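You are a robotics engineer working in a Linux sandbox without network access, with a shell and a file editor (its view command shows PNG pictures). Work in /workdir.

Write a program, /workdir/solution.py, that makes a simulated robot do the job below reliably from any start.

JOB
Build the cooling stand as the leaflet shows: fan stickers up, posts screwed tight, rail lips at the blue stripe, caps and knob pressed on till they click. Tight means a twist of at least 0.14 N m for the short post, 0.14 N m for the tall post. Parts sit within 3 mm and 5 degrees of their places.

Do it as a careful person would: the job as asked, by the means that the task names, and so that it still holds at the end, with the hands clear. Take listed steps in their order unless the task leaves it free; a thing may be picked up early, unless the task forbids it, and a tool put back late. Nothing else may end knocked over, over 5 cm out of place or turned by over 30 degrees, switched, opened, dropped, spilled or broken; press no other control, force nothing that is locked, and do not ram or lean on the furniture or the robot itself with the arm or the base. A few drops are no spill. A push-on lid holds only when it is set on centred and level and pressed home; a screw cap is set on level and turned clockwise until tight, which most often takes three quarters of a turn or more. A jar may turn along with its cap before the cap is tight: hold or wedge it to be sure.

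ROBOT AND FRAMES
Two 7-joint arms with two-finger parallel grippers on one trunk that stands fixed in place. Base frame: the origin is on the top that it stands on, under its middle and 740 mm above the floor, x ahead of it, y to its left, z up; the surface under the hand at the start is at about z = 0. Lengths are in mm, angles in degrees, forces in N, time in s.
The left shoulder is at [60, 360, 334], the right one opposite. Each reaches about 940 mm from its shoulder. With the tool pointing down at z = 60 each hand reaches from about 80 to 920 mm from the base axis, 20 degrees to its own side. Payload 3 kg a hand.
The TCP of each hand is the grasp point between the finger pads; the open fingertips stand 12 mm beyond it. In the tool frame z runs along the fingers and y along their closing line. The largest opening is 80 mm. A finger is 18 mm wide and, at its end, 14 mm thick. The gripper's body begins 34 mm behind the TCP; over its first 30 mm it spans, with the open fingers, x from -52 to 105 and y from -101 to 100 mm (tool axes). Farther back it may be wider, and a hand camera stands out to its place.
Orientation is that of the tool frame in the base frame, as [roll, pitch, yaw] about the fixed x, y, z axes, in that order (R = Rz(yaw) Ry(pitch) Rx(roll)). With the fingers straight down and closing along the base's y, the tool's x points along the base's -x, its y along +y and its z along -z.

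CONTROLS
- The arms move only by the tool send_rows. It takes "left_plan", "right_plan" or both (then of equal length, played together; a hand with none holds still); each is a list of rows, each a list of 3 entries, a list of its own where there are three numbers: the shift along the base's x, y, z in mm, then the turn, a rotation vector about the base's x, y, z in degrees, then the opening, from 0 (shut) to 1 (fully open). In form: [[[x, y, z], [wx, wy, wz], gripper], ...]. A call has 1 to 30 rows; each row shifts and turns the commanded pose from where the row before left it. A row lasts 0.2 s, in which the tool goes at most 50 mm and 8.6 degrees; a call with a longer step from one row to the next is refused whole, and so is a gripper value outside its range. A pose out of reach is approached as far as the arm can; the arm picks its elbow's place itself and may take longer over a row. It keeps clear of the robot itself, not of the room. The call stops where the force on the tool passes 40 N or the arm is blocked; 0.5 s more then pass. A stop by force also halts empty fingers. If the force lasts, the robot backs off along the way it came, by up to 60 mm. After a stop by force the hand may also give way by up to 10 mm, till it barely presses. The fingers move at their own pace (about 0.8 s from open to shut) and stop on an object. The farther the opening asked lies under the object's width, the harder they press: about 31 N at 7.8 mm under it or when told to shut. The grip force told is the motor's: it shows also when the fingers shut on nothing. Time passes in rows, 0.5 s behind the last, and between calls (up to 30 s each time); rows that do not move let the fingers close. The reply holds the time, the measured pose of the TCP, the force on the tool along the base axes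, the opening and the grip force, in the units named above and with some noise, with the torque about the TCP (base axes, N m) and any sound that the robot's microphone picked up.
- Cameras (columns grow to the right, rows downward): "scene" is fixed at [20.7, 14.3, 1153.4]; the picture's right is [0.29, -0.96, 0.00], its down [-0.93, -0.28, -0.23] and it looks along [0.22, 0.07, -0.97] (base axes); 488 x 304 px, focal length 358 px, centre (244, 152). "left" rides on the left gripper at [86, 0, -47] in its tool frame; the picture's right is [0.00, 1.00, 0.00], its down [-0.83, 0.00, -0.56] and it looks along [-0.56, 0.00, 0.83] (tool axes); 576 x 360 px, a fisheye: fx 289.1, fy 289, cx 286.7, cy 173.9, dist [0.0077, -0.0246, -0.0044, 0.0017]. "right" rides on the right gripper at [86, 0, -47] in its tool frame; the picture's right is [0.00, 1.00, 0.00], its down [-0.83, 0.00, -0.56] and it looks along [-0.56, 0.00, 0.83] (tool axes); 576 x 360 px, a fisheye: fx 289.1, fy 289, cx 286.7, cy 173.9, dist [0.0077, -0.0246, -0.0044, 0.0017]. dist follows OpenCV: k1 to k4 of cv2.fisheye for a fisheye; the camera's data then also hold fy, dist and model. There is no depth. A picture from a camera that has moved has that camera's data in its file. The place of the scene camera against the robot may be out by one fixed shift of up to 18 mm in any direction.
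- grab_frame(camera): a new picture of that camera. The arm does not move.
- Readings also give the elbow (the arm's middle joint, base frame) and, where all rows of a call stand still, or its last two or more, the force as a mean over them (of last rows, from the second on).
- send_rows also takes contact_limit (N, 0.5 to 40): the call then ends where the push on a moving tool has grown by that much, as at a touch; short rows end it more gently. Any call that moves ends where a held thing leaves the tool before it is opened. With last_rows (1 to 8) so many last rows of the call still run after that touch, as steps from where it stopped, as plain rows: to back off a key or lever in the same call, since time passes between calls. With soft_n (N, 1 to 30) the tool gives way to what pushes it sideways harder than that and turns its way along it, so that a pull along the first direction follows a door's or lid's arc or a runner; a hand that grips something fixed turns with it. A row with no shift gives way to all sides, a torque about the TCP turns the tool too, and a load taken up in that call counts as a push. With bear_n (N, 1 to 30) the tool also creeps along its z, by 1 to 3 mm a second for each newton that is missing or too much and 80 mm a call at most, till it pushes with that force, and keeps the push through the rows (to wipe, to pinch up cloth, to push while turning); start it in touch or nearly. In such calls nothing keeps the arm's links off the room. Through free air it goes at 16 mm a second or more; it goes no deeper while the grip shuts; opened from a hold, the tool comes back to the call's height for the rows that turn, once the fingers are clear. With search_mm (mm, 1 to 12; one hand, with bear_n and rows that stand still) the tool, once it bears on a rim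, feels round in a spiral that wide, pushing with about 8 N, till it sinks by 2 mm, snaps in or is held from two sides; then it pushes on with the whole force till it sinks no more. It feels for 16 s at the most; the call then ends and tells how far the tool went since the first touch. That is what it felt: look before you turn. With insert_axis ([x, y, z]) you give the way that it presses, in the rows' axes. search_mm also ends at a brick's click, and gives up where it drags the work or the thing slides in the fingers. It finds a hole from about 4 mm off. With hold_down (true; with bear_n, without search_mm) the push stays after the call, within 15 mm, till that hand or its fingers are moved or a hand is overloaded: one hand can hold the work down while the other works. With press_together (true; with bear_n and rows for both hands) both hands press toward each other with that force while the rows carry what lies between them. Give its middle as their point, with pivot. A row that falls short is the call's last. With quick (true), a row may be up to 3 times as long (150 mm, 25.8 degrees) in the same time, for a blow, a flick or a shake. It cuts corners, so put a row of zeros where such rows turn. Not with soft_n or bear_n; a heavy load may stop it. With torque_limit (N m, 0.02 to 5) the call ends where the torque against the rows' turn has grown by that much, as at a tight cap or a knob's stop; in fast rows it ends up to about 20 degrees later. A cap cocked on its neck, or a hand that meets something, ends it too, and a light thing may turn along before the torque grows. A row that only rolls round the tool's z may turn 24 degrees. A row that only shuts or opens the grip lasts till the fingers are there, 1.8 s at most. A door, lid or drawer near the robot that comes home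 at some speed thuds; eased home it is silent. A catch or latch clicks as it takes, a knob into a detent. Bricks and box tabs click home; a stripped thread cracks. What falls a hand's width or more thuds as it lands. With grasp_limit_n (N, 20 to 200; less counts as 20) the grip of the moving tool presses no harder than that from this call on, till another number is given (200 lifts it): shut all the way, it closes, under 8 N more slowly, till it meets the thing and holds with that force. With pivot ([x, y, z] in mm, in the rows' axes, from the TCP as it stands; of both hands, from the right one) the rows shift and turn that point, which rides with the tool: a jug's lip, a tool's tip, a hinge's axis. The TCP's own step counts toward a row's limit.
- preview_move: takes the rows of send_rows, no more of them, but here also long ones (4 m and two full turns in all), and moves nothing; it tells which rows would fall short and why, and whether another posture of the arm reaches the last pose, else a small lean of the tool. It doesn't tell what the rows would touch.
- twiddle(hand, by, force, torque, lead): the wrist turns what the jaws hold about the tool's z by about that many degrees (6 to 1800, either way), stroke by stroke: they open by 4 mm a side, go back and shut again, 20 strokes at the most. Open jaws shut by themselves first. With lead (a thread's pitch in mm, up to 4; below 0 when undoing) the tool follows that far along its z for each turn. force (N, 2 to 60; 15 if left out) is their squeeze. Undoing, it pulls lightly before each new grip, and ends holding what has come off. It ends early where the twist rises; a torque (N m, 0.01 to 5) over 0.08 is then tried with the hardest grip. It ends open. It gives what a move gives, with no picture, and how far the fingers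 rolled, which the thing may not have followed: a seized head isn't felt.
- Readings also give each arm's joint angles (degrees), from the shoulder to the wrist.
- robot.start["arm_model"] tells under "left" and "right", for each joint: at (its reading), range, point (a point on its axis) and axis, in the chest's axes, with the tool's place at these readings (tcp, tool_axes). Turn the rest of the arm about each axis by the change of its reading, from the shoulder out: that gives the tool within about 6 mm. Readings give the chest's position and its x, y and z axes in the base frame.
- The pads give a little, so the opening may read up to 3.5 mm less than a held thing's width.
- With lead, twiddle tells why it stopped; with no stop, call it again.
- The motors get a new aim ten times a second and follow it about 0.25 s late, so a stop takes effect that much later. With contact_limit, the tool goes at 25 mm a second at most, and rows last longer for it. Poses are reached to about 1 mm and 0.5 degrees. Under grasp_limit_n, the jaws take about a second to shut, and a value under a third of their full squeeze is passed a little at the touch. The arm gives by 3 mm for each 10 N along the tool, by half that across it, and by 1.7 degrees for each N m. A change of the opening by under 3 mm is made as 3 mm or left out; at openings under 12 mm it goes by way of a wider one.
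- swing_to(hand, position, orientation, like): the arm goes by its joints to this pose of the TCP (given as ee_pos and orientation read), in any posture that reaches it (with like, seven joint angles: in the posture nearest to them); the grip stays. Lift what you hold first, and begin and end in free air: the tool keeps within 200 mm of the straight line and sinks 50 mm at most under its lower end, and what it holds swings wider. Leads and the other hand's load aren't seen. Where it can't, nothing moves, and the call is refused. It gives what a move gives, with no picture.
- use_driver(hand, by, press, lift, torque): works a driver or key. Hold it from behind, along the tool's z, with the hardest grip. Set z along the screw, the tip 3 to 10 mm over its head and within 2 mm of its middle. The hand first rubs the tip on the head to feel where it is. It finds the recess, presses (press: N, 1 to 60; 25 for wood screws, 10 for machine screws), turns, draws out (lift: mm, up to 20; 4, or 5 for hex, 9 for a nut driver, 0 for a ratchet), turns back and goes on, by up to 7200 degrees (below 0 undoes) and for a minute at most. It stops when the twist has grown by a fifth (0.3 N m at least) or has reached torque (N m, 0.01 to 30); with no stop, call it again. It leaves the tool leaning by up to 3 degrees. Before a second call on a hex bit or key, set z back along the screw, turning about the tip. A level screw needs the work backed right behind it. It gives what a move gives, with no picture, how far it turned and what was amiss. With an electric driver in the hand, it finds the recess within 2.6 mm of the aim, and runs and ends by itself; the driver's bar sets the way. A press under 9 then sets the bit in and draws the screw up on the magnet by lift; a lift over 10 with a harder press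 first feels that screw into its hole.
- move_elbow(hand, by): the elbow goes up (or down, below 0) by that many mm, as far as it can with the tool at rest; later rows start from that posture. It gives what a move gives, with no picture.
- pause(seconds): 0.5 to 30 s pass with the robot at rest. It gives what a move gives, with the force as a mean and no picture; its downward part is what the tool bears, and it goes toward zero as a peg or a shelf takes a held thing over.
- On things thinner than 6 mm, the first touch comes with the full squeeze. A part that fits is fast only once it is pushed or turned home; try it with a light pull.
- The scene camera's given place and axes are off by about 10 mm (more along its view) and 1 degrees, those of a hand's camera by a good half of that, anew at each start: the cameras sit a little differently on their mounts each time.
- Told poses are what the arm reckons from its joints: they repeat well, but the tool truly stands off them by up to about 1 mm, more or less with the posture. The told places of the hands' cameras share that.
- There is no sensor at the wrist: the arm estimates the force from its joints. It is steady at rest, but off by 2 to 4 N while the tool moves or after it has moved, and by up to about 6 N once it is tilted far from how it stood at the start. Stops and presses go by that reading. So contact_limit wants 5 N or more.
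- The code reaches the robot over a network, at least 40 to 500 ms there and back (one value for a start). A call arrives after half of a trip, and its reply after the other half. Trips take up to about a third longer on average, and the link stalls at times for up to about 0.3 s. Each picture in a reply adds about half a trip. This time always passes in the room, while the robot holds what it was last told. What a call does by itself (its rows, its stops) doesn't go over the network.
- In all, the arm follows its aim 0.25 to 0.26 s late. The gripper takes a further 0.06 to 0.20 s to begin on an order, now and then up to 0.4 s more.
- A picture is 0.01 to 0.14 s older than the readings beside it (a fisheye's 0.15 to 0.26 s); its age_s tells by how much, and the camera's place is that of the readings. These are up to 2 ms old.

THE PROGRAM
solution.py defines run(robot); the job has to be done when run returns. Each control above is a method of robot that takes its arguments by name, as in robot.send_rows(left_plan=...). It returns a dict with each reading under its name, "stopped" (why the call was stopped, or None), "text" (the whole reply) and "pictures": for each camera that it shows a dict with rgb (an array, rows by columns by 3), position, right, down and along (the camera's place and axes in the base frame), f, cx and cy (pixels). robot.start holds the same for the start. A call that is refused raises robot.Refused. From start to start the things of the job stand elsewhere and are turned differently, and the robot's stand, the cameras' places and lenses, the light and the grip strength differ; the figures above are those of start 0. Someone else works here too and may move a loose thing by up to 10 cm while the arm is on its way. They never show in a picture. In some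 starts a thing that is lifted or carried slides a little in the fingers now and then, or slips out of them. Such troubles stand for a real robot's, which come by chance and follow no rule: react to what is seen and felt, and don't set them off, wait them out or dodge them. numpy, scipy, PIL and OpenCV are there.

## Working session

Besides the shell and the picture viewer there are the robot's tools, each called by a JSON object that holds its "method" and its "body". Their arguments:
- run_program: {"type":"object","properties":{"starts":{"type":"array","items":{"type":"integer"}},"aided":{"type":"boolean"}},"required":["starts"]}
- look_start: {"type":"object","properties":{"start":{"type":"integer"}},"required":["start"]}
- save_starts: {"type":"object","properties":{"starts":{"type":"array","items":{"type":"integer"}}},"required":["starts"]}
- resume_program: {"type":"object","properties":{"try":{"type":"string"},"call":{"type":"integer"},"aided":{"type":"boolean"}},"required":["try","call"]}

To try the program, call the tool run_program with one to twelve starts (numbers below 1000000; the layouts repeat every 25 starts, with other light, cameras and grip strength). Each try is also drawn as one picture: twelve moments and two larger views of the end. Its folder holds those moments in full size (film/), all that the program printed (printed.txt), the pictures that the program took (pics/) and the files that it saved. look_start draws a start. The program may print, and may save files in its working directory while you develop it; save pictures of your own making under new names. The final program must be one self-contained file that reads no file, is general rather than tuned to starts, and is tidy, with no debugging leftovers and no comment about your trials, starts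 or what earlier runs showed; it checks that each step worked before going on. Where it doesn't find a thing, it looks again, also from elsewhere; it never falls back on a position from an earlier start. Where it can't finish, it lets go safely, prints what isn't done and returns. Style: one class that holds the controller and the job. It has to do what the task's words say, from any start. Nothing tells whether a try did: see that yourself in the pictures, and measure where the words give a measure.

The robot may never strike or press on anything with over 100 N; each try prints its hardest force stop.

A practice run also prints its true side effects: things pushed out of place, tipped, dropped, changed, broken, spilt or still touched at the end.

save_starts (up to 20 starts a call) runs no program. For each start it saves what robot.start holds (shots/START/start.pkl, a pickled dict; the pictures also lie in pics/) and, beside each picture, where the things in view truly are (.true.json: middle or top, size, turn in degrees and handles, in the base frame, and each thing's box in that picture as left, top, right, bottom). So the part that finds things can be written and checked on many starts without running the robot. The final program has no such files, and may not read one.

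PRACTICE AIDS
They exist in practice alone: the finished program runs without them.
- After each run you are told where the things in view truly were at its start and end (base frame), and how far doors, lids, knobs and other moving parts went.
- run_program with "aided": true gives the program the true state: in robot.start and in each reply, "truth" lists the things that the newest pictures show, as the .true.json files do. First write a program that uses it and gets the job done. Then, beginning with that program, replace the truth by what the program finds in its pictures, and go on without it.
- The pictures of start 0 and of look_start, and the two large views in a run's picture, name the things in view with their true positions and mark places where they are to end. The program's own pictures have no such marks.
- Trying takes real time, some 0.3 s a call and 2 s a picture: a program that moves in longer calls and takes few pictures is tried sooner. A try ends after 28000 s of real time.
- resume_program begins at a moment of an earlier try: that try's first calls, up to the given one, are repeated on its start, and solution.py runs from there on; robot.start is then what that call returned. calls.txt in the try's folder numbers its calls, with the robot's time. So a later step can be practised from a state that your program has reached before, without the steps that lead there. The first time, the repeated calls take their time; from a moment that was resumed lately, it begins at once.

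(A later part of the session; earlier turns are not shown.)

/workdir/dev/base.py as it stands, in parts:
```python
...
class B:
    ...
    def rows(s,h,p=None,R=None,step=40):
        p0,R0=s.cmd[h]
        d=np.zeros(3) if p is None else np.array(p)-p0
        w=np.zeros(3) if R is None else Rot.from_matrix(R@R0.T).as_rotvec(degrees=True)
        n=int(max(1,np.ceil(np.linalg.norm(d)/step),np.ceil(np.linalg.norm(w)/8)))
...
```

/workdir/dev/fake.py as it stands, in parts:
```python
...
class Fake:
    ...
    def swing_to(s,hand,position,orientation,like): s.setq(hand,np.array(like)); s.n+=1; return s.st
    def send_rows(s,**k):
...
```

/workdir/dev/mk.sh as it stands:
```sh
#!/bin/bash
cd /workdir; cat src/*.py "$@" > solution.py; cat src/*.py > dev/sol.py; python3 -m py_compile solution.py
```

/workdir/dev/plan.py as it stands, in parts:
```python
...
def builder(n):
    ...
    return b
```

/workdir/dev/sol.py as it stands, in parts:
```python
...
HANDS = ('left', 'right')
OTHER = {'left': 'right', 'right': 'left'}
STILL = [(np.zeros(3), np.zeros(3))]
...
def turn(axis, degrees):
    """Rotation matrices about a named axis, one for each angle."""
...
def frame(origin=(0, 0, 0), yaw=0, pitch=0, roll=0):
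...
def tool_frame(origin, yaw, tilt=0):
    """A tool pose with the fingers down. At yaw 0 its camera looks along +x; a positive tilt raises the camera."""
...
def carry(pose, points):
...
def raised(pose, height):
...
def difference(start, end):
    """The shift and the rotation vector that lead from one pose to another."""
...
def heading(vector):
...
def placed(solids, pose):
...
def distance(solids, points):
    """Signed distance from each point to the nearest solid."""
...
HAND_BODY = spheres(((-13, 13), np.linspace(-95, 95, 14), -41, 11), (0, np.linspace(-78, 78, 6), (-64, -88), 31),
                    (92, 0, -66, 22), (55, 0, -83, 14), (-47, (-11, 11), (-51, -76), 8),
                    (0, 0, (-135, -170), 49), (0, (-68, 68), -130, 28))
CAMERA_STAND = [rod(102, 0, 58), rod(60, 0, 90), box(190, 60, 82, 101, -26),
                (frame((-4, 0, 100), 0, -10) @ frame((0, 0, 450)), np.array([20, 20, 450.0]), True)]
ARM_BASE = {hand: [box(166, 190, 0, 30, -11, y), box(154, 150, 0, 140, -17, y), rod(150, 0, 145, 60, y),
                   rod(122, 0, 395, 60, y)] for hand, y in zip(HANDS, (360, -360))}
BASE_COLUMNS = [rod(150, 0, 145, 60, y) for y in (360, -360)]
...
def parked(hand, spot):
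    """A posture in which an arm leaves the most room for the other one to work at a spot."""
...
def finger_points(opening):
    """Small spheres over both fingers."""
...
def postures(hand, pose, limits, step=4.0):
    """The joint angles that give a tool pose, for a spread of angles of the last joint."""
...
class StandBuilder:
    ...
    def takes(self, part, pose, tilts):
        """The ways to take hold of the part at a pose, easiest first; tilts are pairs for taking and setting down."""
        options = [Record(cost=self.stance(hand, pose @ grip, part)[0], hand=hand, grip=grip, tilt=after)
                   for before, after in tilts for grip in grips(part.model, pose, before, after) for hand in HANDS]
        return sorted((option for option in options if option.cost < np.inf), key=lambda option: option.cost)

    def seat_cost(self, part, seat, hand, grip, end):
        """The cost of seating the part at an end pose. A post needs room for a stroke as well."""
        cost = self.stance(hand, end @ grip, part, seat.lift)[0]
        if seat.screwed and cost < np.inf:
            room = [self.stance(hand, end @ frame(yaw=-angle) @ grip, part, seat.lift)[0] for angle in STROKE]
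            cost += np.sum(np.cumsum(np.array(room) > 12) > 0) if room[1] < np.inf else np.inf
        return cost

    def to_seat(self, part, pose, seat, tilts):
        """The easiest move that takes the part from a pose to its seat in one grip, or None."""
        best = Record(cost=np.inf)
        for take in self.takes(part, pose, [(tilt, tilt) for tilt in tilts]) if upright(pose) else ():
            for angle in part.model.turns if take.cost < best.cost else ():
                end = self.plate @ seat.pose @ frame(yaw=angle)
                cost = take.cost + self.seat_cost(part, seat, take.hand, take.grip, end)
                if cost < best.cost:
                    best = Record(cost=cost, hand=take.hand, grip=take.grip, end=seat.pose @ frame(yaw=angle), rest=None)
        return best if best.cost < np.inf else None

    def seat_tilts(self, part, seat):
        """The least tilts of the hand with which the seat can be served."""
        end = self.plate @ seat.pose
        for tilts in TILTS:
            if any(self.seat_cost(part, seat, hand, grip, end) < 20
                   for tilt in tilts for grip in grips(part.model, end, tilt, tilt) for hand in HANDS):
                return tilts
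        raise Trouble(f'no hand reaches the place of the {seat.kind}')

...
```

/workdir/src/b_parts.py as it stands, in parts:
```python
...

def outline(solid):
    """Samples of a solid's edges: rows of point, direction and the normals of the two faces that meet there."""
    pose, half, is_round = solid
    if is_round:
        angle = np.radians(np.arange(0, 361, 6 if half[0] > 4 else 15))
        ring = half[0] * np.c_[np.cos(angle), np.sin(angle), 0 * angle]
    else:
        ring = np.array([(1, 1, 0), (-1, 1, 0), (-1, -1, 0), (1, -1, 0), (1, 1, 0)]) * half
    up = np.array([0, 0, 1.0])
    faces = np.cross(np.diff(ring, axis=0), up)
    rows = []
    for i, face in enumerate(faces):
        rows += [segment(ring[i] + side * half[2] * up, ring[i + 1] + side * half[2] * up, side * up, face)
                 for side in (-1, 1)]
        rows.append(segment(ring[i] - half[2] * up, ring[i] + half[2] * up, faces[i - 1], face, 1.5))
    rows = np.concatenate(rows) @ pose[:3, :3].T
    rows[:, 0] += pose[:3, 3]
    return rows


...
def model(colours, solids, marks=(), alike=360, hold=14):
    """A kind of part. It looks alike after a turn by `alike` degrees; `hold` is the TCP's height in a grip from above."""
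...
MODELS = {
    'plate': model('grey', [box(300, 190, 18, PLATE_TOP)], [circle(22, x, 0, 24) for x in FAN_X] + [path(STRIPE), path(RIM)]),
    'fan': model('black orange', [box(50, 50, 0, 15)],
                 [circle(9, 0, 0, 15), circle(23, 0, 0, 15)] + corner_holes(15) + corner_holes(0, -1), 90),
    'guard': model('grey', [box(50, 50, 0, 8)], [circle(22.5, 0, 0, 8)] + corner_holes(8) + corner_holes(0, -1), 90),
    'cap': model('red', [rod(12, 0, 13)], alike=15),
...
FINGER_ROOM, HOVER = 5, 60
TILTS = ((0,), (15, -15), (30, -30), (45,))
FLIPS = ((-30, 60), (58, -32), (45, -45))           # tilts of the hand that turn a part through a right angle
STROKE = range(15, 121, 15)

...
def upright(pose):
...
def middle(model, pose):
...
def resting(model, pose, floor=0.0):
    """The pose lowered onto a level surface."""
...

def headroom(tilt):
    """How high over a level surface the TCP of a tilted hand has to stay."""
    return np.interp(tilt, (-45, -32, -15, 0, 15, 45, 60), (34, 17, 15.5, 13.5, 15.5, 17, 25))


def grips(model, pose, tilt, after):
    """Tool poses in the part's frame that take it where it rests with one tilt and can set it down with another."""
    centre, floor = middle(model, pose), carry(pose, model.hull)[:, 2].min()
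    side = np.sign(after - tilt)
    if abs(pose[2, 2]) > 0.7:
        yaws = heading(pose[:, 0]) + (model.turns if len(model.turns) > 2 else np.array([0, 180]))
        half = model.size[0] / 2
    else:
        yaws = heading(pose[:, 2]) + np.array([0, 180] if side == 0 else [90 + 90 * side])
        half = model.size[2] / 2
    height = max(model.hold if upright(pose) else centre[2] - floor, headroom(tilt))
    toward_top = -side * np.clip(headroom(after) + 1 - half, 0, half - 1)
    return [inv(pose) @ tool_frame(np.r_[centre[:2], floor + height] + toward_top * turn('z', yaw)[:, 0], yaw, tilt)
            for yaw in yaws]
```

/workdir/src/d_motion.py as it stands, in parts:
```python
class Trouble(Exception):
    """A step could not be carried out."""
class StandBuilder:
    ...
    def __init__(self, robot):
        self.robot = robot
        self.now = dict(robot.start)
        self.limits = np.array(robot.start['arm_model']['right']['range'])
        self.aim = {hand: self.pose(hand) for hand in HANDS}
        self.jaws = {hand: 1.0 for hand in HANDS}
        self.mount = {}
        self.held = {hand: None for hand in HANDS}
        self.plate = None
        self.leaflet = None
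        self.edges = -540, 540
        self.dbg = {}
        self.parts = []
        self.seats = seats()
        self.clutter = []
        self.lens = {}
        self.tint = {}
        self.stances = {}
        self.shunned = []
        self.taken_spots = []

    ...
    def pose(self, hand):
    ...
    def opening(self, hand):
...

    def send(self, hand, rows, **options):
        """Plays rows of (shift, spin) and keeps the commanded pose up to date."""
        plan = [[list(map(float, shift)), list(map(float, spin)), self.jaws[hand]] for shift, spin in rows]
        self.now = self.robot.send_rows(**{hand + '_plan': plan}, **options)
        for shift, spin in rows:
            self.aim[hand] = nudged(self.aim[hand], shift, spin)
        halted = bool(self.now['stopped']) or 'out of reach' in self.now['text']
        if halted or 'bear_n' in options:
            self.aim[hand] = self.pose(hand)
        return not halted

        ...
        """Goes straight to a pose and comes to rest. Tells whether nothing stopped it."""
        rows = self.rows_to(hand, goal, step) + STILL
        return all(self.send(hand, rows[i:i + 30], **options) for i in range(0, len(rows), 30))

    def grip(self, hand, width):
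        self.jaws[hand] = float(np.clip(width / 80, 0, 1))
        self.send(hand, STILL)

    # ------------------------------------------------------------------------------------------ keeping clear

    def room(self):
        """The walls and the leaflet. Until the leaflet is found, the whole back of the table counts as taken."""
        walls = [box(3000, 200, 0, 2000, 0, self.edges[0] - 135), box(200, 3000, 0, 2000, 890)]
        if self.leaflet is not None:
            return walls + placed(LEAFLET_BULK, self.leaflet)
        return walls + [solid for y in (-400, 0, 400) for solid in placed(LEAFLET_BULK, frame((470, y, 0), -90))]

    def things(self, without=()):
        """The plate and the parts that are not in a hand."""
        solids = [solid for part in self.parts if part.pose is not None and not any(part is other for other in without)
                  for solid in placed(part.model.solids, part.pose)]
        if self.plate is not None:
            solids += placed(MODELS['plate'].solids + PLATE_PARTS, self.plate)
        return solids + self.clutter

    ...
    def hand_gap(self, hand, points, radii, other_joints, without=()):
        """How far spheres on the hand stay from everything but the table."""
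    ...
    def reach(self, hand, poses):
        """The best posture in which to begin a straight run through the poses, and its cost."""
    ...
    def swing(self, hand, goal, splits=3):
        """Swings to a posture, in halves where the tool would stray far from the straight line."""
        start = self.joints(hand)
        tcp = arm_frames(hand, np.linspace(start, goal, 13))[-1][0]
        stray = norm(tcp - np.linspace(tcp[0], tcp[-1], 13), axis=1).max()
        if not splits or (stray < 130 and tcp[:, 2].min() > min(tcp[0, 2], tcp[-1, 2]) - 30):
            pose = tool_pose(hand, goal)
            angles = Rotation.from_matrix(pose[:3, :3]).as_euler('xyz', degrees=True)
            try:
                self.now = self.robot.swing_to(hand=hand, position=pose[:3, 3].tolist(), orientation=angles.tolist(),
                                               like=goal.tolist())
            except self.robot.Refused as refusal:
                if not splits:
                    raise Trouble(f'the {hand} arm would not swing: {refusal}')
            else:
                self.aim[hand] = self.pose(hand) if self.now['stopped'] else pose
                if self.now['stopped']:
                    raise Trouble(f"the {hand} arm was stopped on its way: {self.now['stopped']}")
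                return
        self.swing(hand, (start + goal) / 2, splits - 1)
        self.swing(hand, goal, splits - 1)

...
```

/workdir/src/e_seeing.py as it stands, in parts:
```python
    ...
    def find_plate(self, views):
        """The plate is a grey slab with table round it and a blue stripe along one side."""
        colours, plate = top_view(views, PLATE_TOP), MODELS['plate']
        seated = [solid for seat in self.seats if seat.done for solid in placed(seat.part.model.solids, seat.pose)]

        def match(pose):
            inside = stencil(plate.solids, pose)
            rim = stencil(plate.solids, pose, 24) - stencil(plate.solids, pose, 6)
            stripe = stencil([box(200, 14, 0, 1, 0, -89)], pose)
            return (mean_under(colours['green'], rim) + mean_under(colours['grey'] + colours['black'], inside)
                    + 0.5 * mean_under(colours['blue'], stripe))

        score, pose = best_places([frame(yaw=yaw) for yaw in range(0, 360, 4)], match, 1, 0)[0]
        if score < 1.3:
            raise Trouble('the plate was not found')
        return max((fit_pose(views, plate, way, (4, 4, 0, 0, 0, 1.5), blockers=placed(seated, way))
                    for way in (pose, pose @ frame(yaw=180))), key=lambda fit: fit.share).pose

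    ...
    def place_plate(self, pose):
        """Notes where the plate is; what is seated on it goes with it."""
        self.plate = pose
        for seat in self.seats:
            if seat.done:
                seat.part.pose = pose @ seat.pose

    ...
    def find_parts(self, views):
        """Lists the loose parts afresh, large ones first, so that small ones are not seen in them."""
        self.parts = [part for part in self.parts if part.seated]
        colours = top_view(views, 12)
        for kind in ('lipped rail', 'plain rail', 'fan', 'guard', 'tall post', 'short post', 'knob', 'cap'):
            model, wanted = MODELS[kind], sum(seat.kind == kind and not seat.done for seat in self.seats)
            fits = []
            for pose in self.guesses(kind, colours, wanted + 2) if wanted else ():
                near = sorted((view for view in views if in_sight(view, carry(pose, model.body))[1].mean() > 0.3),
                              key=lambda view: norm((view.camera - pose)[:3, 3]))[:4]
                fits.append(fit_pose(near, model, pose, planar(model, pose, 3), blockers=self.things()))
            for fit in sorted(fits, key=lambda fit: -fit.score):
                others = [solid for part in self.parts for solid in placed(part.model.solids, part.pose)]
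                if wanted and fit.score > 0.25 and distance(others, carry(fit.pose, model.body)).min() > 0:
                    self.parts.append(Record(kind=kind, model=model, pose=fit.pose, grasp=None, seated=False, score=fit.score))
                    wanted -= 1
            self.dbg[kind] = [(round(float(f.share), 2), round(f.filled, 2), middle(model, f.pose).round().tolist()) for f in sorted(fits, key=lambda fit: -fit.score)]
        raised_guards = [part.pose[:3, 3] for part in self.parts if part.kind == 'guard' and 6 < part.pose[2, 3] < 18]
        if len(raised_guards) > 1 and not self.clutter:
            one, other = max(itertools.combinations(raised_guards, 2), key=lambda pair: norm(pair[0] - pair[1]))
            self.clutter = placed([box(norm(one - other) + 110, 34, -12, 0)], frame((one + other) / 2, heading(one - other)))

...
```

```bash
cd /workdir && python3 - <<'EOF'
import re
def sub(fn, old, new):
    s=open(fn).read(); assert s.count(old)==1,(fn,old,s.count(old)); open(fn,'w').write(s.replace(old,new))
b='src/b_parts.py'
sub(b,'''    if is_round:
        angle = np.radians(np.arange(0, 361''','''    if is_round:
        half = half - BEVEL
        angle = np.radians(np.arange(0, 361''')
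sub(b,'''def outline(solid):''','''BEVEL = np.array([0.11, 0.11, 0.27])                # by this much the outline of a round part falls short of its size


def outline(solid):''')
sub(b,'''TILTS = ((0,), (15, -15), (30, -30), (45,))
FLIPS = ((-30, 60), (58, -32), (45, -45))           # tilts of the hand that turn a part through a right angle
''','''TILTS = ((0,), (15, -15), (30, -30), (45,), (55, -32))
FLIPS = ((-32, 58), (50, -40))                      # tilts of the hand that turn a part through a right angle
''')
s=open(b).read(); s=s[:s.index('def headroom')]+'''def headroom(tilt):
    """How high over a level surface the TCP of a tilted hand has to stay."""
    return np.interp(tilt, (-45, -32, -15, 0, 15, 45, 52, 60), (33.5, 17.3, 16, 14, 16, 17, 18.5, 24))


def tilt_of(tool):
    return np.degrees(np.arctan2(tool[2, 0], -tool[2, 2]))


def span(model, grip):
    """How wide the part is between the fingers."""
    return np.ptp(carry(inv(grip), model.hull)[:, 1])


def grips(model, pose, tilt, after):
    """Tool poses in the part's frame that take it where it rests with one tilt and can set it down with another."""
    hull, side, level = carry(pose, model.hull), np.sign(after - tilt), abs(pose[2, 2]) > 0.7
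    centre, floor, top = middle(model, pose), hull[:, 2].min(), hull[:, 2].max()
    height = floor + max(model.hold if upright(pose) else centre[2] - floor, headroom(tilt))
    if height - 14.5 > (centre[2] - 3 if model.round and not level else top - 5):
        return []
    if level:
        yaws, half = heading(pose[:, 0]) + np.arange(0, 360, 15 if model.round else 90), model.size[0] / 2
    else:
        yaws = heading(pose[:, 2]) + (np.array([90 + 90 * side]) if side else np.arange(0, 360, 90))
        half = model.size[2] / 2
    along = -side * np.clip(headroom(after) + 1 - half, 0, half - 1)
    if not side and tilt in TILTS[-1]:
        along = np.sign(tilt) * min(0.72 * min(half, model.size[0] / 2) + 1, 19)
    found = []
    for yaw in yaws:
        tool = tool_frame(np.r_[centre[:2], height] + along * turn('z', yaw)[:, 0], yaw, tilt)
        across = carry(inv(tool), hull)[:, 1]
        if np.ptp(across) < 76:
            found.append(inv(pose) @ tool @ frame((0, (across.min() + across.max()) / 2, 0)))
    return found

'''
open(b,'w').write(s)

d='src/d_motion.py'
s=open(d).read()
a,z=s.index('    def send(self'),s.index('    # ------------------------------------------------------------------------------------------ keeping clear')
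s=s[:a]+'''    def note(self, reply):
        """Takes in the robot's reply to a move. Tells whether the move ran to its end."""
        self.now = reply
        self.clicked |= 'heard' in reply['text'] and 'snap' in reply['text'].split('heard')[1].split('\\n')[0]
        for hand, part in self.held.items():
            if part is not None and self.opening(hand) < part.width - 6:
                self.held[hand] = None
                raise Trouble(f'the {part.kind} slipped out of the {hand} hand')
        return not reply['stopped'] and 'out of reach' not in reply['text']

    def plan(self, hand, rows):
        return {hand + '_plan': [[shift.tolist(), spin.tolist(), self.jaws[hand]] for shift, spin in rows]}

    def send(self, hand, rows, **options):
        """Plays rows of (shift, spin). Tells whether nothing stopped them."""
        return all(self.note(self.robot.send_rows(**self.plan(hand, rows[i:i + 30]), **options))
                   for i in range(0, len(rows), 30))

    def rows_to(self, hand, goal, step):
        shift, spin = difference(self.pose(hand), goal)
        count = int(max(1, np.ceil(norm(shift) / step), np.ceil(norm(spin) / 8)))
        return [(shift / count, spin / count)] * count

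    def glide(self, hand, goal, tries=3):
        """Goes straight to a pose through free air, and corrects until the measured pose is there."""
        for _ in range(tries):
            if not self.send(hand, self.rows_to(hand, goal, 20) + STILL):
                raise Trouble(f'the {hand} hand was held up')
            if max(map(norm, difference(self.pose(hand), goal))) < 0.25:
                return

    def lower(self, hand, goal, step):
        """Feels its way down to a pose. Gives the height by which the hand stays above it."""
        for _ in range(3):
            before = self.pose(hand)[2, 3]
            if self.send(hand, self.rows_to(hand, goal, step) + STILL, contact_limit=10):
                break
            if before - self.pose(hand)[2, 3] < 1.5:
                break
        return self.pose(hand)[2, 3] - goal[2, 3]

    def rise(self, hand, height=HOVER):
        self.glide(hand, raised(self.pose(hand), height), 1)

    def allows(self, hand, rows):
        """Whether the robot can play the rows in full."""
        return 'fall short' not in self.robot.preview_move(**self.plan(hand, rows))['text']

    def grip(self, hand, width):
        self.jaws[hand] = float(np.clip(width / 80, 0, 1))
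        self.send(hand, STILL)

'''+s[z:]
s=s.replace("        self.aim = {hand: self.pose(hand) for hand in HANDS}\n","").replace("        self.dbg = {}\n","        self.clicked = False\n")
old=s[s.index("            try:\n                self.now = self.robot.swing_to"):s.index("        self.swing(hand, (start + goal) / 2, splits - 1)")]
s=s.replace(old,'''            try:
                reply = self.robot.swing_to(hand=hand, position=pose[:3, 3].tolist(), orientation=angles.tolist(),
                                            like=goal.tolist())
            except self.robot.Refused as refusal:
                if not splits:
                    raise Trouble(f'the {hand} arm would not swing: {refusal}')
            else:
                if not self.note(reply):
                    raise Trouble(f'the {hand} arm was stopped on its way')
                return
''')
s=s.replace("for part in self.parts if part.pose is not None and not any(part is other for other in without)","for part in self.parts if not any(part is other for other in (*without, *self.held.values()))")
open(d,'w').write(s)

e='src/e_seeing.py'
sub(e,"for seat in self.seats if seat.done for solid in","for seat in self.seats if seat.part for solid in")
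sub(e,"            if seat.done:\n","            if seat.part:\n")
sub(e,"seat.kind == kind and not seat.done","seat.kind == kind and not seat.part")
sub(e,"Record(kind=kind, model=model, pose=fit.pose, grasp=None, seated=False, score=fit.score)","Record(kind=kind, model=model, pose=fit.pose, seated=False)")
s=open(e).read(); s=re.sub(r"            self.dbg\[kind\].*\n","",s); open(e,'w').write(s)
EOF
cat > src/f_planning.py <<'EOF'

    # ------------------------------------------------------------------------------------------ choosing moves

    def stance(self, hand, part, pose, grip, lift=HOVER):
        """The cost of coming straight down to a grip on the part at a pose, and the posture above it."""
        tool, width = pose @ grip, round(span(part.model, grip))
        key = (hand, id(part), width, lift, (np.round(tool, 1) + 0).tobytes())
        if key not in self.stances:
            shape = np.vstack([HAND_BODY, finger_points(min(width + 2 * FINGER_ROOM, 80))])
            points = np.array([carry(raised(tool, height), shape[:, :3]) for height in (0, 15, 35, lift)])
            gap = self.hand_gap(hand, points, shape[:, 3], parked(OTHER[hand], tool[:3, 3]), [part]).min()
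            shunned = any(hand == other and max(map(norm, difference(bad, tool))) < 8 for other, bad in self.shunned)
            self.stances[key] = np.inf, None
            if gap > 0.5 and not shunned:
                cost, joints = self.reach(hand, [raised(tool, lift), tool])
                self.stances[key] = cost + (max(8 - gap, 0) / 3) ** 2, joints
        return self.stances[key]

    def takes(self, part, pose, tilts):
        """The ways to take hold of the part at a pose, easiest first; tilts are pairs for taking and setting down."""
        options = [Record(cost=self.stance(hand, part, pose, grip)[0], hand=hand, grip=grip, tilt=after)
                   for before, after in tilts for grip in grips(part.model, pose, before, after) for hand in HANDS]
        return sorted((option for option in options if option.cost < np.inf), key=lambda option: option.cost)

    def seat_cost(self, part, seat, hand, grip, end):
        """The cost of seating the part at an end pose. A post needs room for a stroke as well."""
        cost = self.stance(hand, part, end, grip, seat.lift)[0]
        if seat.screwed and cost < np.inf:
            room = [self.stance(hand, part, end @ frame(yaw=-angle), grip, seat.lift)[0] for angle in STROKE]
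            cost += np.sum(np.cumsum(np.array(room) > 12) > 0) if room[1] < np.inf else np.inf
        return cost

    def seat_grip(self, part, seat):
        """The easiest grip on the part in its seat, with the least tilts of the hand that will do."""
        end = self.plate @ seat.pose
        for tilts in TILTS:
            options = [Record(cost=self.seat_cost(part, seat, hand, grip, end), hand=hand, grip=grip, tilts=tilts)
                       for tilt in tilts for grip in grips(part.model, end, tilt, tilt) for hand in HANDS]
            options = [option for option in options if option.cost < 20]
            if options:
                return min(options, key=lambda option: option.cost)
        raise Trouble(f'no hand reaches the place of the {seat.kind}')

    def to_seat(self, part, pose, seat, tilts):
        """The easiest move that takes the part from a pose to its seat in one grip, or None."""
        best = Record(cost=np.inf)
        for take in self.takes(part, pose, [(tilt, tilt) for tilt in tilts]) if upright(pose) else ():
            for angle in part.model.turns if take.cost < best.cost else ():
                end = seat.pose @ frame(yaw=angle)
                cost = take.cost + self.seat_cost(part, seat, take.hand, take.grip, self.plate @ end)
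                if cost < best.cost:
                    best = Record(cost=cost, part=part, hand=take.hand, grip=take.grip, end=end, rest=None)
        return best if best.cost < np.inf else None

    def free_spots(self, part, toward):
        """Spots on the table for setting a part down: roomy, easy to reach and on the way toward a place."""
        here = middle(part.model, part.pose)[:2]
        grid = np.array([here] + list(itertools.product(range(170, 620, 30), range(-510, 511, 30))))
        points = np.c_[grid, np.full(len(grid), 10)]
        room = distance(self.things([part]) + self.room() + CAMERA_STAND, points)
        cost = (norm(grid - here, axis=1) + norm(grid - toward[:2], axis=1) + 3 * np.maximum(110 - room, 0)
                + 4 * np.maximum(230 - distance(BASE_COLUMNS, points), 0))
        spots = []
        for i in np.argsort(cost):
            if room[i] > 35 and all(norm(grid[i] - spot) > 70 for spot in spots + self.taken_spots):
                spots.append(grid[i])
        return spots[:14]

    def to_table(self, part, takes, toward, helps):
        """The easiest move with one of the takes that sets the part down in a pose that helps, or None."""
        takes = list({(take.hand, take.tilt): take for take in takes[::-1]}.values())
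        around = self.things([part]) + self.room()
        for spot in self.free_spots(part, toward) if takes else ():
            moves = []
            for take, yaw in itertools.product(takes, range(0, 360, 30)):
                rest = resting(part.model, tool_frame((*spot, 0), yaw, take.tilt) @ inv(take.grip))
                if distance(around, carry(rest, part.model.edges[::5, 0])).min() > 20:
                    cost = take.cost + self.stance(take.hand, part, release_pose(rest, take.grip), take.grip)[0]
                    moves.append(Record(cost=cost, part=part, hand=take.hand, grip=take.grip, rest=rest))
            for move in sorted(moves, key=lambda move: move.cost)[:12]:
                if move.cost < 30 and helps(move.rest):
                    return move
        return None

    def moves(self, seat):
        """Moves that bring a part nearer to the seat, best first: straight there, turned upright, or to a better spot."""
        there = (self.plate @ seat.pose)[:3, 3]
        loose = [part for part in self.parts if not part.seated]
        parts = sorted((part for part in loose if part.kind == seat.kind),
                       key=lambda part: (not upright(part.pose), norm(part.pose[:3, 3] - there)))
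        if not parts:
            raise Trouble(f'no {seat.kind} was found')
        tilts = self.seat_grip(parts[0], seat).tilts
        level = [[(tilt, tilt) for tilt in group] for group in TILTS]
        for part in parts:
            yield self.to_seat(part, part.pose, seat, tilts)
        for part in parts:
            def ready(pose):
                return self.to_seat(part, pose, seat, tilts) if upright(pose) else self.takes(part, pose, FLIPS)

            flips = [] if upright(part.pose) else [(FLIPS, ready), (FLIPS, lambda pose: True)]
            for pairs, helps in flips + [(pairs, ready) for pairs in level]:
                yield self.to_table(part, self.takes(part, part.pose, pairs), there, helps)
        for part in parts + sorted(loose, key=lambda other: distance(placed(other.model.solids, other.pose),
                                                                     parts[0].pose[None, :3, 3])[0])[1:4]:
            for pairs in level:
                yield self.to_table(part, self.takes(part, part.pose, pairs), there,
                                    lambda pose: norm((pose - part.pose)[:3, 3]) > 100)

    def next_move(self, seat):
        self.stances = {}
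        move = next(filter(None, self.moves(seat)), None)
        if move is None:
            raise Trouble(f'no hand can take a {seat.kind}')
        return move
EOF
python3 - <<'EOF'
b='/workdir/src/b_parts.py'
s=open(b).read()
s=s.replace('''def span(model, grip):''','''def release_pose(rest, grip):
    """The part's pose when it is let go: at rest, unless the hand cannot come down that far."""
    tool = rest @ grip
    return raised(rest, max(headroom(tilt_of(tool)) - tool[2, 3], 0))


def span(model, grip):''')
open(b,'w').write(s)
EOF
cat > dev/t16.py <<'EOF'
from plan import *
for n in map(int,sys.argv[1:]) if len(sys.argv)>1 else range(25):
    b=builder(n); out=[]; t0=time.time()
    for seat in b.seats:
        c=[p for p in b.parts if p.kind==seat.kind and not p.seated]
        if not c: 
            b.parts.append(Record(kind=seat.kind,model=MODELS[seat.kind],pose=b.plate@seat.pose,seated=True)); out.append('-'); continue
        p=c[0]; o=seat.kind[0]+':'
        try:
          for k in range(6):
            m=b.next_move(seat); p=m.part; T=p.pose@m.grip; t=tilt_of(T)
            o+=('' if p.kind==seat.kind else f'[{p.kind}]')+f'{m.hand[0]}{m.cost:.0f}'+(f'/{t:.0f}' if abs(t)>1 else '')
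            if m.rest is None: break
            p.pose=m.rest; o+='>'
        except Trouble as e: o+=f'!!{e} {p.pose[:2,3].round()}'
        p.pose=b.plate@seat.pose; p.seated=True; out.append(o)
    print(n,f'{time.time()-t0:.0f}s',' '.join(out),flush=True)
EOF
dev/mk.sh && cd dev && (OMP_NUM_THREADS=1 python3 t16.py 0 1 2 3 4 5 6 7 8 9 10 11 > /tmp/p1.txt 2>&1 & OMP_NUM_THREADS=1 python3 t16.py 12 13 14 15 16 17 18 19 20 21 22 23 24 > /tmp/p2.txt 2>&1; wait; cat /tmp/p1.txt /tmp/p2.txt)
```

```text
0 11s f:r7 f:l18 f:l16 g:r3 g:l11 g:l12 c:l10 - - - - - k:r5 s:l2/50>r1 s:r1/50>r7/-15 t:r1/-32>r1 t:r3/50>r9 l:l10 p:r1
1 14s f:r7 f:l28 f:r2/-30>r6 g:r2 g:r3 g:l9 c:l6 c:l6 c:l10 c:l7 c:r10 c:l1/-32>l9 k:r6 s:l1 s:r6/50>r5 t:l1/-32>l1 t:r5/50>l3 l:l5 p:l2/15>l1
2 13s f:l24 f:l22 f:l21 g:l12 g:l14 g:l8 c:r7 c:r6 c:r7 - - - - s:l1>l5/-32>r8/-15 s:r2/50>r2 t:l1/-32>r3 t:r2/50>l1 l:l11 p:r1
3 14s f:r7 f:r6 f:l12 g:r2 g:r2 g:l6 c:l10 c:l8/-30>l7 - - - - k:l4 s:l1/50>r6 s:l1>r6/50>l1 t:r7>r15>r2/50>l2 t:r3/-32>r6 l:l2 p:l1
4 15s f:r14 f:l28 f:l13 g:r3 g:l10 g:l7 c:r10 c:r6 c:r8 c:l11 c:l11 c:l5/-15>l8 - s:r4/-32>r9/-15 s:l2/-32>l3 t:l1/-32>r2 - l:l8 p:r1
5 11s f:r6 f:r6/-15>l7 - g:r2 g:r4 g:l8 c:l6 - - - - - k:l7 s:r4/50>r1 s:l0>l1/50>r3 t:l1 t:r1/50>l1 l:l6 p:r1
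6 11s f:l14 f:r1/-15>r6 f:r2/55>l6 g:r2 g:r3 g:l6 c:r10 c:l8 c:l8 c:l7 - - - s:l4>l1/50>r1 s:l1/-32>l1 t:l1/-32>l3 - l:l4 p:r1
7 12s f:l19 f:l23 f:l2/55>l8 g:r2 g:l10 g:l6 c:r6 - - - - - k:l4 s:r2/-32>r4 s:l1>l1/50>l2 t:l3/50>r3 t:l2>l1/-32>l1 l:l8 p:r1
8 9s f:r6 f:r10 f:r1/-30>r9 g:r2 g:r5 g:l7 c:l6 c:l6 c:l7 c:l6 c:l7 c:r7/55>l6 - s:l1/-15>l4/-32>l1 - - - l:r1 p:r4
9 9s f:r6 f:r6 f:l12 g:r2 g:r6 g:l6 c:l7 c:r8 c:l7 c:l7 - - - s:l3 s:r4/-32>l1 t:l1/-32>r7 - l:l3 p:r1
10 10s f:r6 f:l13 f:r2/-30>r6 g:r2 g:r2 g:l6 c:l9 c:l10 c:l8 - - - - s:l10 s:l1 t:l4>l1/-32>r6 t:r4/-32>r1 l:l2 p:r3
11 14s f:r8 f:l9/-15>l6 f:r1/-30>l10 g:l2 g:l4 g:l6 c:l7 c:r11 c:r16 c:r17 c:r11 c:[short post]l1>[short post]r8>[short post]r8>[short post]r8>[short post]r8>[short post]r8> - s:l1 - - - l:l1 p:r2
12 11s f:l13 f:r2/-15>r6 f:l8/-15>r6 g:r3 g:l11 g:l14 c:r6 c:r8 c:r10 c:r10 c:r10 - - s:r1/50>r2 s:r1/50>r9/-30 - - l:l11 p:r1
13 14s f:r6 f:r8 f:l13 g:r2 g:r3 g:l6 c:r9 c:l8 c:l8 c:l6 c:r17 c:l6/-30>l6 k:l4 s:l9 s:r1/50>l1 t:r4/-32>l2 t:l1/-32>l4 l:l4 p:r1
14 15s f:l17 f:l16 f:l8/45>l19 g:l8 g:l9 g:l8/15>l11 c:l7 c:r8 c:l10 c:l11 c:l12 c:r12 k:r4 s:r1/50>l1 s:l3/50>r2 t:l1/-32>l3 t:l3/-32>r6 l:l3 p:r1
15 9s f:r13 f:l7 f:r2/-30>r8 g:l4 g:l6 g:r4 c:l7 c:l6 c:l6 c:r12 c:r15 c:l1/-15>l6 - s:l1>r8/-32>l1 - - - l:l1 p:r2
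16 12s f:r7 f:r12 f:r2/-15>l6 g:r3 g:r5 g:l6 c:l9 c:l7 c:l7 c:r13 c:r15 c:l3/-15>l6 - s:r3 s:l3/-32>l3 t:r5>r2/50>l2 - l:l7/15>l4 p:r3
17 8s f:r8 f:r7 f:r5/-30>r6 g:r4 g:r3 g:r2 c:l7 c:l7 c:l7 c:r10 - - - s:l2 s:l4/-32>l0 t:r7>r3/-32>r12 - l:l2 p:r1
18 8s f:r6 f:r6 f:l12 g:r2 g:r2 g:l6 c:r8 c:l10 c:l7 c:r10 c:r10 - - s:l6/50>l6 s:r4/-32>l1 - - l:r2 p:r1
19 8s f:r7 f:l15 f:l20 g:r2 g:r3 g:l6 c:l11 c:r7 c:l10 c:l12 - - - s:r4/15 s:l1/-32>l1 t:l1/-32>r8 - l:l2 p:r1
20 14s f:r8 f:r7 f:r1/55>r6 g:r4 g:r3 g:r6 c:l6 c:l6 c:l6 c:l6 c:r9/-15>l6 c:[short post]l1>[plain rail]r7>[plain rail]l1>[plain rail]l1>[plain rail]r1>[short post]l1> - - - - - l:l2 p:r1
21 11s f:r9 f:r7 f:r7/45>r6 g:l4 g:r3 g:r3 c:l6 c:l6 c:l6 c:l6 c:r15 c:[short post]l1>[short post]l1>[plain rail]r4>[plain rail]l1>[short post]l1>[short post]l0> - - - - - l:l1 p:r1
22 16s f:r6 f:l13 f:r1/-15>r6 g:r2 g:l8 g:l6 c:r9 c:l9 c:r10 c:l7 c:l7 c:l2/-30>l6 - s:l7/-32>r0 s:r1/50>l1 t:r2/-32>l3 t:l1/-32>l1 l:l7 p:l1
23 16s f:r6 f:r1/-30>r6 f:l11/-15>r6 g:r3 g:l11 g:l11 c:r6 c:l9 c:r8 c:l16 c:l14 c:l6/45>r11 - s:r1 s:l1/-32>r5/-15 t:l1>l1/50>l1 t:l1/50>r8 l:l10 p:r1
24 12s f:r7 f:l18 f:[guard]r1>r1/-32>r6 g:l11 g:r2 g:l6 c:r8 c:r8 c:r10 - - - - s:r3/-32>r5 s:l1/-32>l2 t:l4/50>r3 t:l1/-32>l1 l:l8 p:r1
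```

```bash
cd /workdir/dev && cat > t24.py <<'EOF'
from plan import *
for n in (8,11,20,21,23,1):
    b=builder(n)
    for p in b.parts:
        if p.kind!='cap': continue
        r=norm(p.pose[:2,3]-[60,-360])
        if r>150: continue
        print(n,'cap',p.pose[:2,3],'r',r.round(),'bearing',heading(p.pose[:2,3]-[60,-360]).round(), 'near',[(q.kind,round(float(distance(placed(q.model.solids,q.pose),p.pose[None,:3,3])[0]))) for q in b.parts if q is not p and distance(placed(q.model.solids,q.pose),p.pose[None,:3,3])[0]<120])
        for t in (45,55,-32):
            o=[]
            for g in grips(p.model,p.pose,t,t):
                tool=p.pose@g; shape=np.vstack([HAND_BODY,finger_points(22)]); pts=np.array([carry(raised(tool,h),shape[:,:3]) for h in (0,15,35,60)]); rad=shape[:,3]
                g1=(distance(b.things([p]),pts)-rad).min(); g2=(distance(ARM_BASE['right'],pts)-rad).min()-4; g3=(distance(BASE_COLUMNS,pts)-np.where(rad>4,rad+28,0)).min()
                o.append((min(g2,g3),g1,g2,g3,heading(-tool[:2,0]),[b.reach(h,[raised(tool,60),tool])[0] for h in HANDS]))
            o.sort(key=lambda x:-x[0])
            print('   ',t,[(np.round(x[1:5]).tolist(),np.round(x[5]).tolist()) for x in o[:4]])
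EOF
python3 t24.py
```

```text
8 cap [ 174. -398.] r 120.0 bearing -18.0 near [('short post', 90)]
    45 [([60.0, 6.0, -18.0, -69.0], [inf, inf]), ([10.0, 6.0, -18.0, 21.0], [1.0, inf]), ([59.0, 5.0, -19.0, -54.0], [inf, 5.0]), ([2.0, 3.0, -21.0, 6.0], [7.0, 5.0])]
    55 [([28.0, 26.0, 2.0, -24.0], [inf, 2.0]), ([4.0, 26.0, 2.0, -9.0], [inf, 2.0]), ([48.0, 24.0, 1.0, -39.0], [inf, 3.0]), ([-3.0, 23.0, 1.0, 6.0], [inf, 3.0])]
    -32 [([25.0, 25.0, 1.0, 156.0], [inf, inf]), ([10.0, 24.0, 0.0, 171.0], [inf, inf]), ([38.0, 23.0, -1.0, 141.0], [inf, inf]), ([10.0, 22.0, -2.0, -174.0], [3.0, inf])]
11 cap [ 150. -301.] r 108.0 bearing 33.0 near []
    45 [([-6.0, -5.0, -29.0, 82.0], [4.0, inf]), ([0.0, -6.0, -30.0, -8.0], [0.0, inf]), ([2.0, -8.0, -32.0, 67.0], [2.0, inf]), ([-10.0, -10.0, -34.0, 7.0], [0.0, inf])]
    55 [([-6.0, 13.0, -11.0, 37.0], [1.0, 3.0]), ([-6.0, 13.0, -11.0, 22.0], [1.0, 3.0]), ([-6.0, 13.0, -11.0, 52.0], [1.0, 3.0]), ([-6.0, 10.0, -11.0, 7.0], [1.0, 3.0])]
    -32 [([-21.0, 13.0, -11.0, -143.0], [1.0, inf]), ([-21.0, 12.0, -12.0, -158.0], [1.0, inf]), ([-21.0, 10.0, -14.0, -128.0], [1.0, inf]), ([-21.0, 9.0, -15.0, -173.0], [1.0, inf])]
20 cap [ 172. -363.] r 112.0 bearing -2.0 near [('cap', 68)]
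    45 [([39.0, -1.0, -25.0, 45.0], [2.0, inf]), ([6.0, -1.0, -25.0, -45.0], [inf, 9.0]), ([38.0, -4.0, -28.0, 30.0], [1.0, inf]), ([17.0, -5.0, -29.0, -30.0], [inf, 5.0])]
    55 [([13.0, 18.0, -6.0, -0.0], [4.0, 3.0]), ([9.0, 17.0, -7.0, -15.0], [inf, 3.0]), ([27.0, 17.0, -7.0, 15.0], [1.0, 3.0]), ([11.0, 13.0, -7.0, -30.0], [inf, 3.0])]
    -32 [([22.0, 18.0, -6.0, 180.0], [1.0, inf]), ([21.0, 16.0, -8.0, 165.0], [3.0, inf]), ([29.0, 15.0, -9.0, -165.0], [1.0, inf]), ([25.0, 13.0, -11.0, 150.0], [inf, inf])]
21 cap [  87. -493.] r 136.0 bearing -79.0 near []
    45 [([149.0, 1.0, -1.0, -125.0], [inf, inf]), ([67.0, 14.0, -2.0, -35.0], [inf, inf]), ([136.0, 10.0, -5.0, -110.0], [inf, inf]), ([66.0, 19.0, -5.0, -50.0], [inf, inf])]
    55 [([99.0, 25.0, 17.0, -80.0], [inf, inf]), ([79.0, 27.0, 17.0, -65.0], [inf, inf]), ([122.0, 21.0, 17.0, -95.0], [inf, inf]), ([64.0, 24.0, 17.0, -50.0], [inf, inf])]
    -32 [([92.0, 26.0, 17.0, 100.0], [inf, inf]), ([80.0, 28.0, 15.0, 115.0], [inf, inf]), ([111.0, 22.0, 15.0, 85.0], [inf, inf]), ([69.0, 25.0, 13.0, 130.0], [inf, inf])]
1 cap [ 145. -267.] r 126.0 bearing 48.0 near [('cap', 54), ('cap', 100)]
    45 [([13.0, 10.0, -12.0, 97.0], [3.0, 9.0]), ([13.0, 12.0, -12.0, 7.0], [0.0, inf]), ([14.0, 10.0, -14.0, 82.0], [2.0, 7.0]), ([11.0, 9.0, -15.0, 22.0], [1.0, 5.0])]
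    55 [([3.0, 32.0, 8.0, 52.0], [1.0, 2.0]), ([2.0, 32.0, 8.0, 37.0], [1.0, 2.0]), ([4.0, 30.0, 7.0, 67.0], [1.0, 3.0]), ([10.0, 28.0, 7.0, 22.0], [1.0, 3.0])]
    -32 [([-4.0, 31.0, 7.0, -128.0], [1.0, inf]), ([-5.0, 30.0, 6.0, -143.0], [1.0, inf]), ([20.0, 29.0, 5.0, -113.0], [1.0, inf]), ([10.0, 28.0, 4.0, -158.0], [1.0, inf])]
```

```bash
cd /workdir/dev && python3 -c "
import cv2,numpy as np
ims=[cv2.resize(cv2.imread(f'/workdir/shots/{n}/pics/000_scene.png'),None,fx=1.6,fy=1.6,interpolation=cv2.INTER_CUBIC) for n in (21,11)]
cv2.imwrite('/workdir/m.png',np.hstack(ims))" ; cat > t25.py <<'EOF'
from plan import *
b=builder(21)
p=[p for p in b.parts if p.kind=='cap' and p.pose[1,3]<-480][0]
for edge in (-580,-900):
  b.edges=(edge,580)
  for t in (0,15,-15,22,-22,30,-30,-32,45,55):
    o=[]
    for g in grips(p.model,p.pose,t,t):
        tool=p.pose@g; shape=np.vstack([HAND_BODY,finger_points(22)]); pts=np.array([carry(raised(tool,h),shape[:,:3]) for h in (0,15,35,60)]); rad=shape[:,3]
        g2=(distance(ARM_BASE['right'],pts)-rad).min()-4; g3=(distance(BASE_COLUMNS,pts)-np.where(rad>4,rad+28,0)).min()
        Q=postures('right',tool,b.limits)
        o.append((min(g2,g3),g2,g3,heading(-tool[:2,0]),len(Q),b.reach('right',[raised(tool,60),tool])[0]))
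    o.sort(key=lambda x:-x[0])
    print(edge,t,[np.round(x[1:]).tolist() for x in o[:4]])
EOF
python3 t25.py; cat exp_probe.py | head -40
```

```text
-580 0 [[-4.0, -20.0, 70.0, 10.0, inf], [3.0, -21.0, 130.0, 10.0, inf], [2.0, -22.0, 100.0, 10.0, inf], [1.0, -23.0, 85.0, 10.0, inf]]
-580 15 [[-13.0, -24.0, -125.0, 40.0, inf], [-9.0, -28.0, -35.0, 42.0, inf], [-18.0, -42.0, -110.0, 45.0, inf], [-18.0, -42.0, -20.0, 45.0, inf]]
-580 -15 [[17.0, -7.0, 100.0, 65.0, inf], [9.0, -8.0, 70.0, 57.0, inf], [15.0, -9.0, 130.0, 61.0, inf], [15.0, -9.0, 115.0, 63.0, inf]]
-580 22 [[-9.0, -21.0, -125.0, 39.0, inf], [-3.0, -24.0, -35.0, 40.0, inf], [-11.0, -35.0, -110.0, 33.0, inf], [-13.0, -37.0, -20.0, 43.0, inf]]
-580 -22 [[22.0, 0.0, 100.0, 46.0, inf], [22.0, -2.0, 115.0, 45.0, inf], [18.0, -2.0, 85.0, 46.0, inf], [12.0, -2.0, 70.0, 49.0, inf]]
-580 30 [[-4.0, -16.0, -125.0, 25.0, inf], [5.0, -18.0, -35.0, 12.0, inf], [-2.0, -26.0, -110.0, 17.0, inf], [-4.0, -28.0, -50.0, 8.0, inf]]
-580 -30 [[21.0, 10.0, 100.0, 13.0, inf], [23.0, 8.0, 115.0, 14.0, inf], [17.0, 7.0, 85.0, 15.0, inf], [20.0, 6.0, 130.0, 20.0, inf]]
-580 -32 [[26.0, 17.0, 100.0, 2.0, inf], [28.0, 15.0, 115.0, 2.0, inf], [22.0, 15.0, 85.0, 2.0, inf], [25.0, 13.0, 130.0, 8.0, inf]]
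-580 45 [[1.0, -1.0, -125.0, 24.0, inf], [14.0, -2.0, -35.0, 33.0, inf], [10.0, -5.0, -110.0, 41.0, inf], [19.0, -5.0, -50.0, 44.0, inf]]
-580 55 [[25.0, 17.0, -80.0, 44.0, inf], [27.0, 17.0, -65.0, 44.0, inf], [21.0, 17.0, -95.0, 41.0, inf], [24.0, 17.0, -50.0, 44.0, inf]]
-900 0 [[-4.0, -20.0, 70.0, 10.0, inf], [3.0, -21.0, 130.0, 10.0, inf], [2.0, -22.0, 100.0, 10.0, inf], [1.0, -23.0, 85.0, 10.0, inf]]
-900 15 [[-13.0, -24.0, -125.0, 40.0, 7.0], [-9.0, -28.0, -35.0, 42.0, 7.0], [-18.0, -42.0, -110.0, 45.0, 8.0], [-18.0, -42.0, -20.0, 45.0, 7.0]]
-900 -15 [[17.0, -7.0, 100.0, 65.0, 8.0], [9.0, -8.0, 70.0, 57.0, 7.0], [15.0, -9.0, 130.0, 61.0, 8.0], [15.0, -9.0, 115.0, 63.0, 8.0]]
-900 22 [[-9.0, -21.0, -125.0, 39.0, 7.0], [-3.0, -24.0, -35.0, 40.0, 7.0], [-11.0, -35.0, -110.0, 33.0, 8.0], [-13.0, -37.0, -20.0, 43.0, 6.0]]
-900 -22 [[22.0, 0.0, 100.0, 46.0, 8.0], [22.0, -2.0, 115.0, 45.0, 8.0], [18.0, -2.0, 85.0, 46.0, 8.0], [12.0, -2.0, 70.0, 49.0, 7.0]]
-900 30 [[-4.0, -16.0, -125.0, 25.0, inf], [5.0, -18.0, -35.0, 12.0, inf], [-2.0, -26.0, -110.0, 17.0, inf], [-4.0, -28.0, -50.0, 8.0, inf]]
-900 -30 [[21.0, 10.0, 100.0, 13.0, inf], [23.0, 8.0, 115.0, 14.0, inf], [17.0, 7.0, 85.0, 15.0, inf], [20.0, 6.0, 130.0, 20.0, inf]]
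-900 -32 [[26.0, 17.0, 100.0, 2.0, inf], [28.0, 15.0, 115.0, 2.0, inf], [22.0, 15.0, 85.0, 2.0, inf], [25.0, 13.0, 130.0, 8.0, inf]]
-900 45 [[1.0, -1.0, -125.0, 24.0, 5.0], [14.0, -2.0, -35.0, 33.0, 5.0], [10.0, -5.0, -110.0, 41.0, 4.0], [19.0, -5.0, -50.0, 44.0, 4.0]]
-900 55 [[25.0, 17.0, -80.0, 44.0, 2.0], [27.0, 17.0, -65.0, 44.0, 2.0], [21.0, 17.0, -95.0, 41.0, 2.0], [24.0, 17.0, -50.0, 44.0, 2.0]]
import re
def run(robot):
    s=X(robot); s.setup(22); s.wall=-600; s.parts=[]; out=[]
    for k in HANDS: P=s.pose(k); s.glide(k, nudged(P,(0,0,max(0,340-P[2,3]))))
    for h,tg,azs in (('right',(60,360),(-20,-50,-80)),('left',(60,360),(-70,-30,20,70))):
      for az in azs:
        u=np.array([np.cos(np.radians(az)),np.sin(np.radians(az)),0])
        for yaw in (0,90,180):
          for tilt in ((0,25) if h=='right' else (15,45)):
            t=tilt*(1 if yaw==0 else -1)
            if yaw==90 and tilt>20: continue
            T0=tool_frame(np.r_[tg,130]+260*u,az+yaw,t)
            try:
                if not s.visit(h,[T0]): continue
            except Trouble as e: print(e); continue
            for z in (16,60):
                T=tool_frame(np.r_[tg,z]+260*u,az+yaw,t); d,w=difference(s.aim[h],T)
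                r=s.robot.preview_move(**{h+'_plan':[[d.tolist(),w.tolist(),.5]]+[[(-6*u).tolist(),[0,0,0],.5]]*29})
                m=re.search(r'\(row (\d+): ([^;]*); short by ([\d.]+)',r['text'])
                if m: out.append((h,az,yaw,t,z,260-6*(int(m[1])-1),m[2],float(m[3]),s.joints(h)))
    print(r.keys()); pickle.dump(out,open('probe.pkl','wb'))
```

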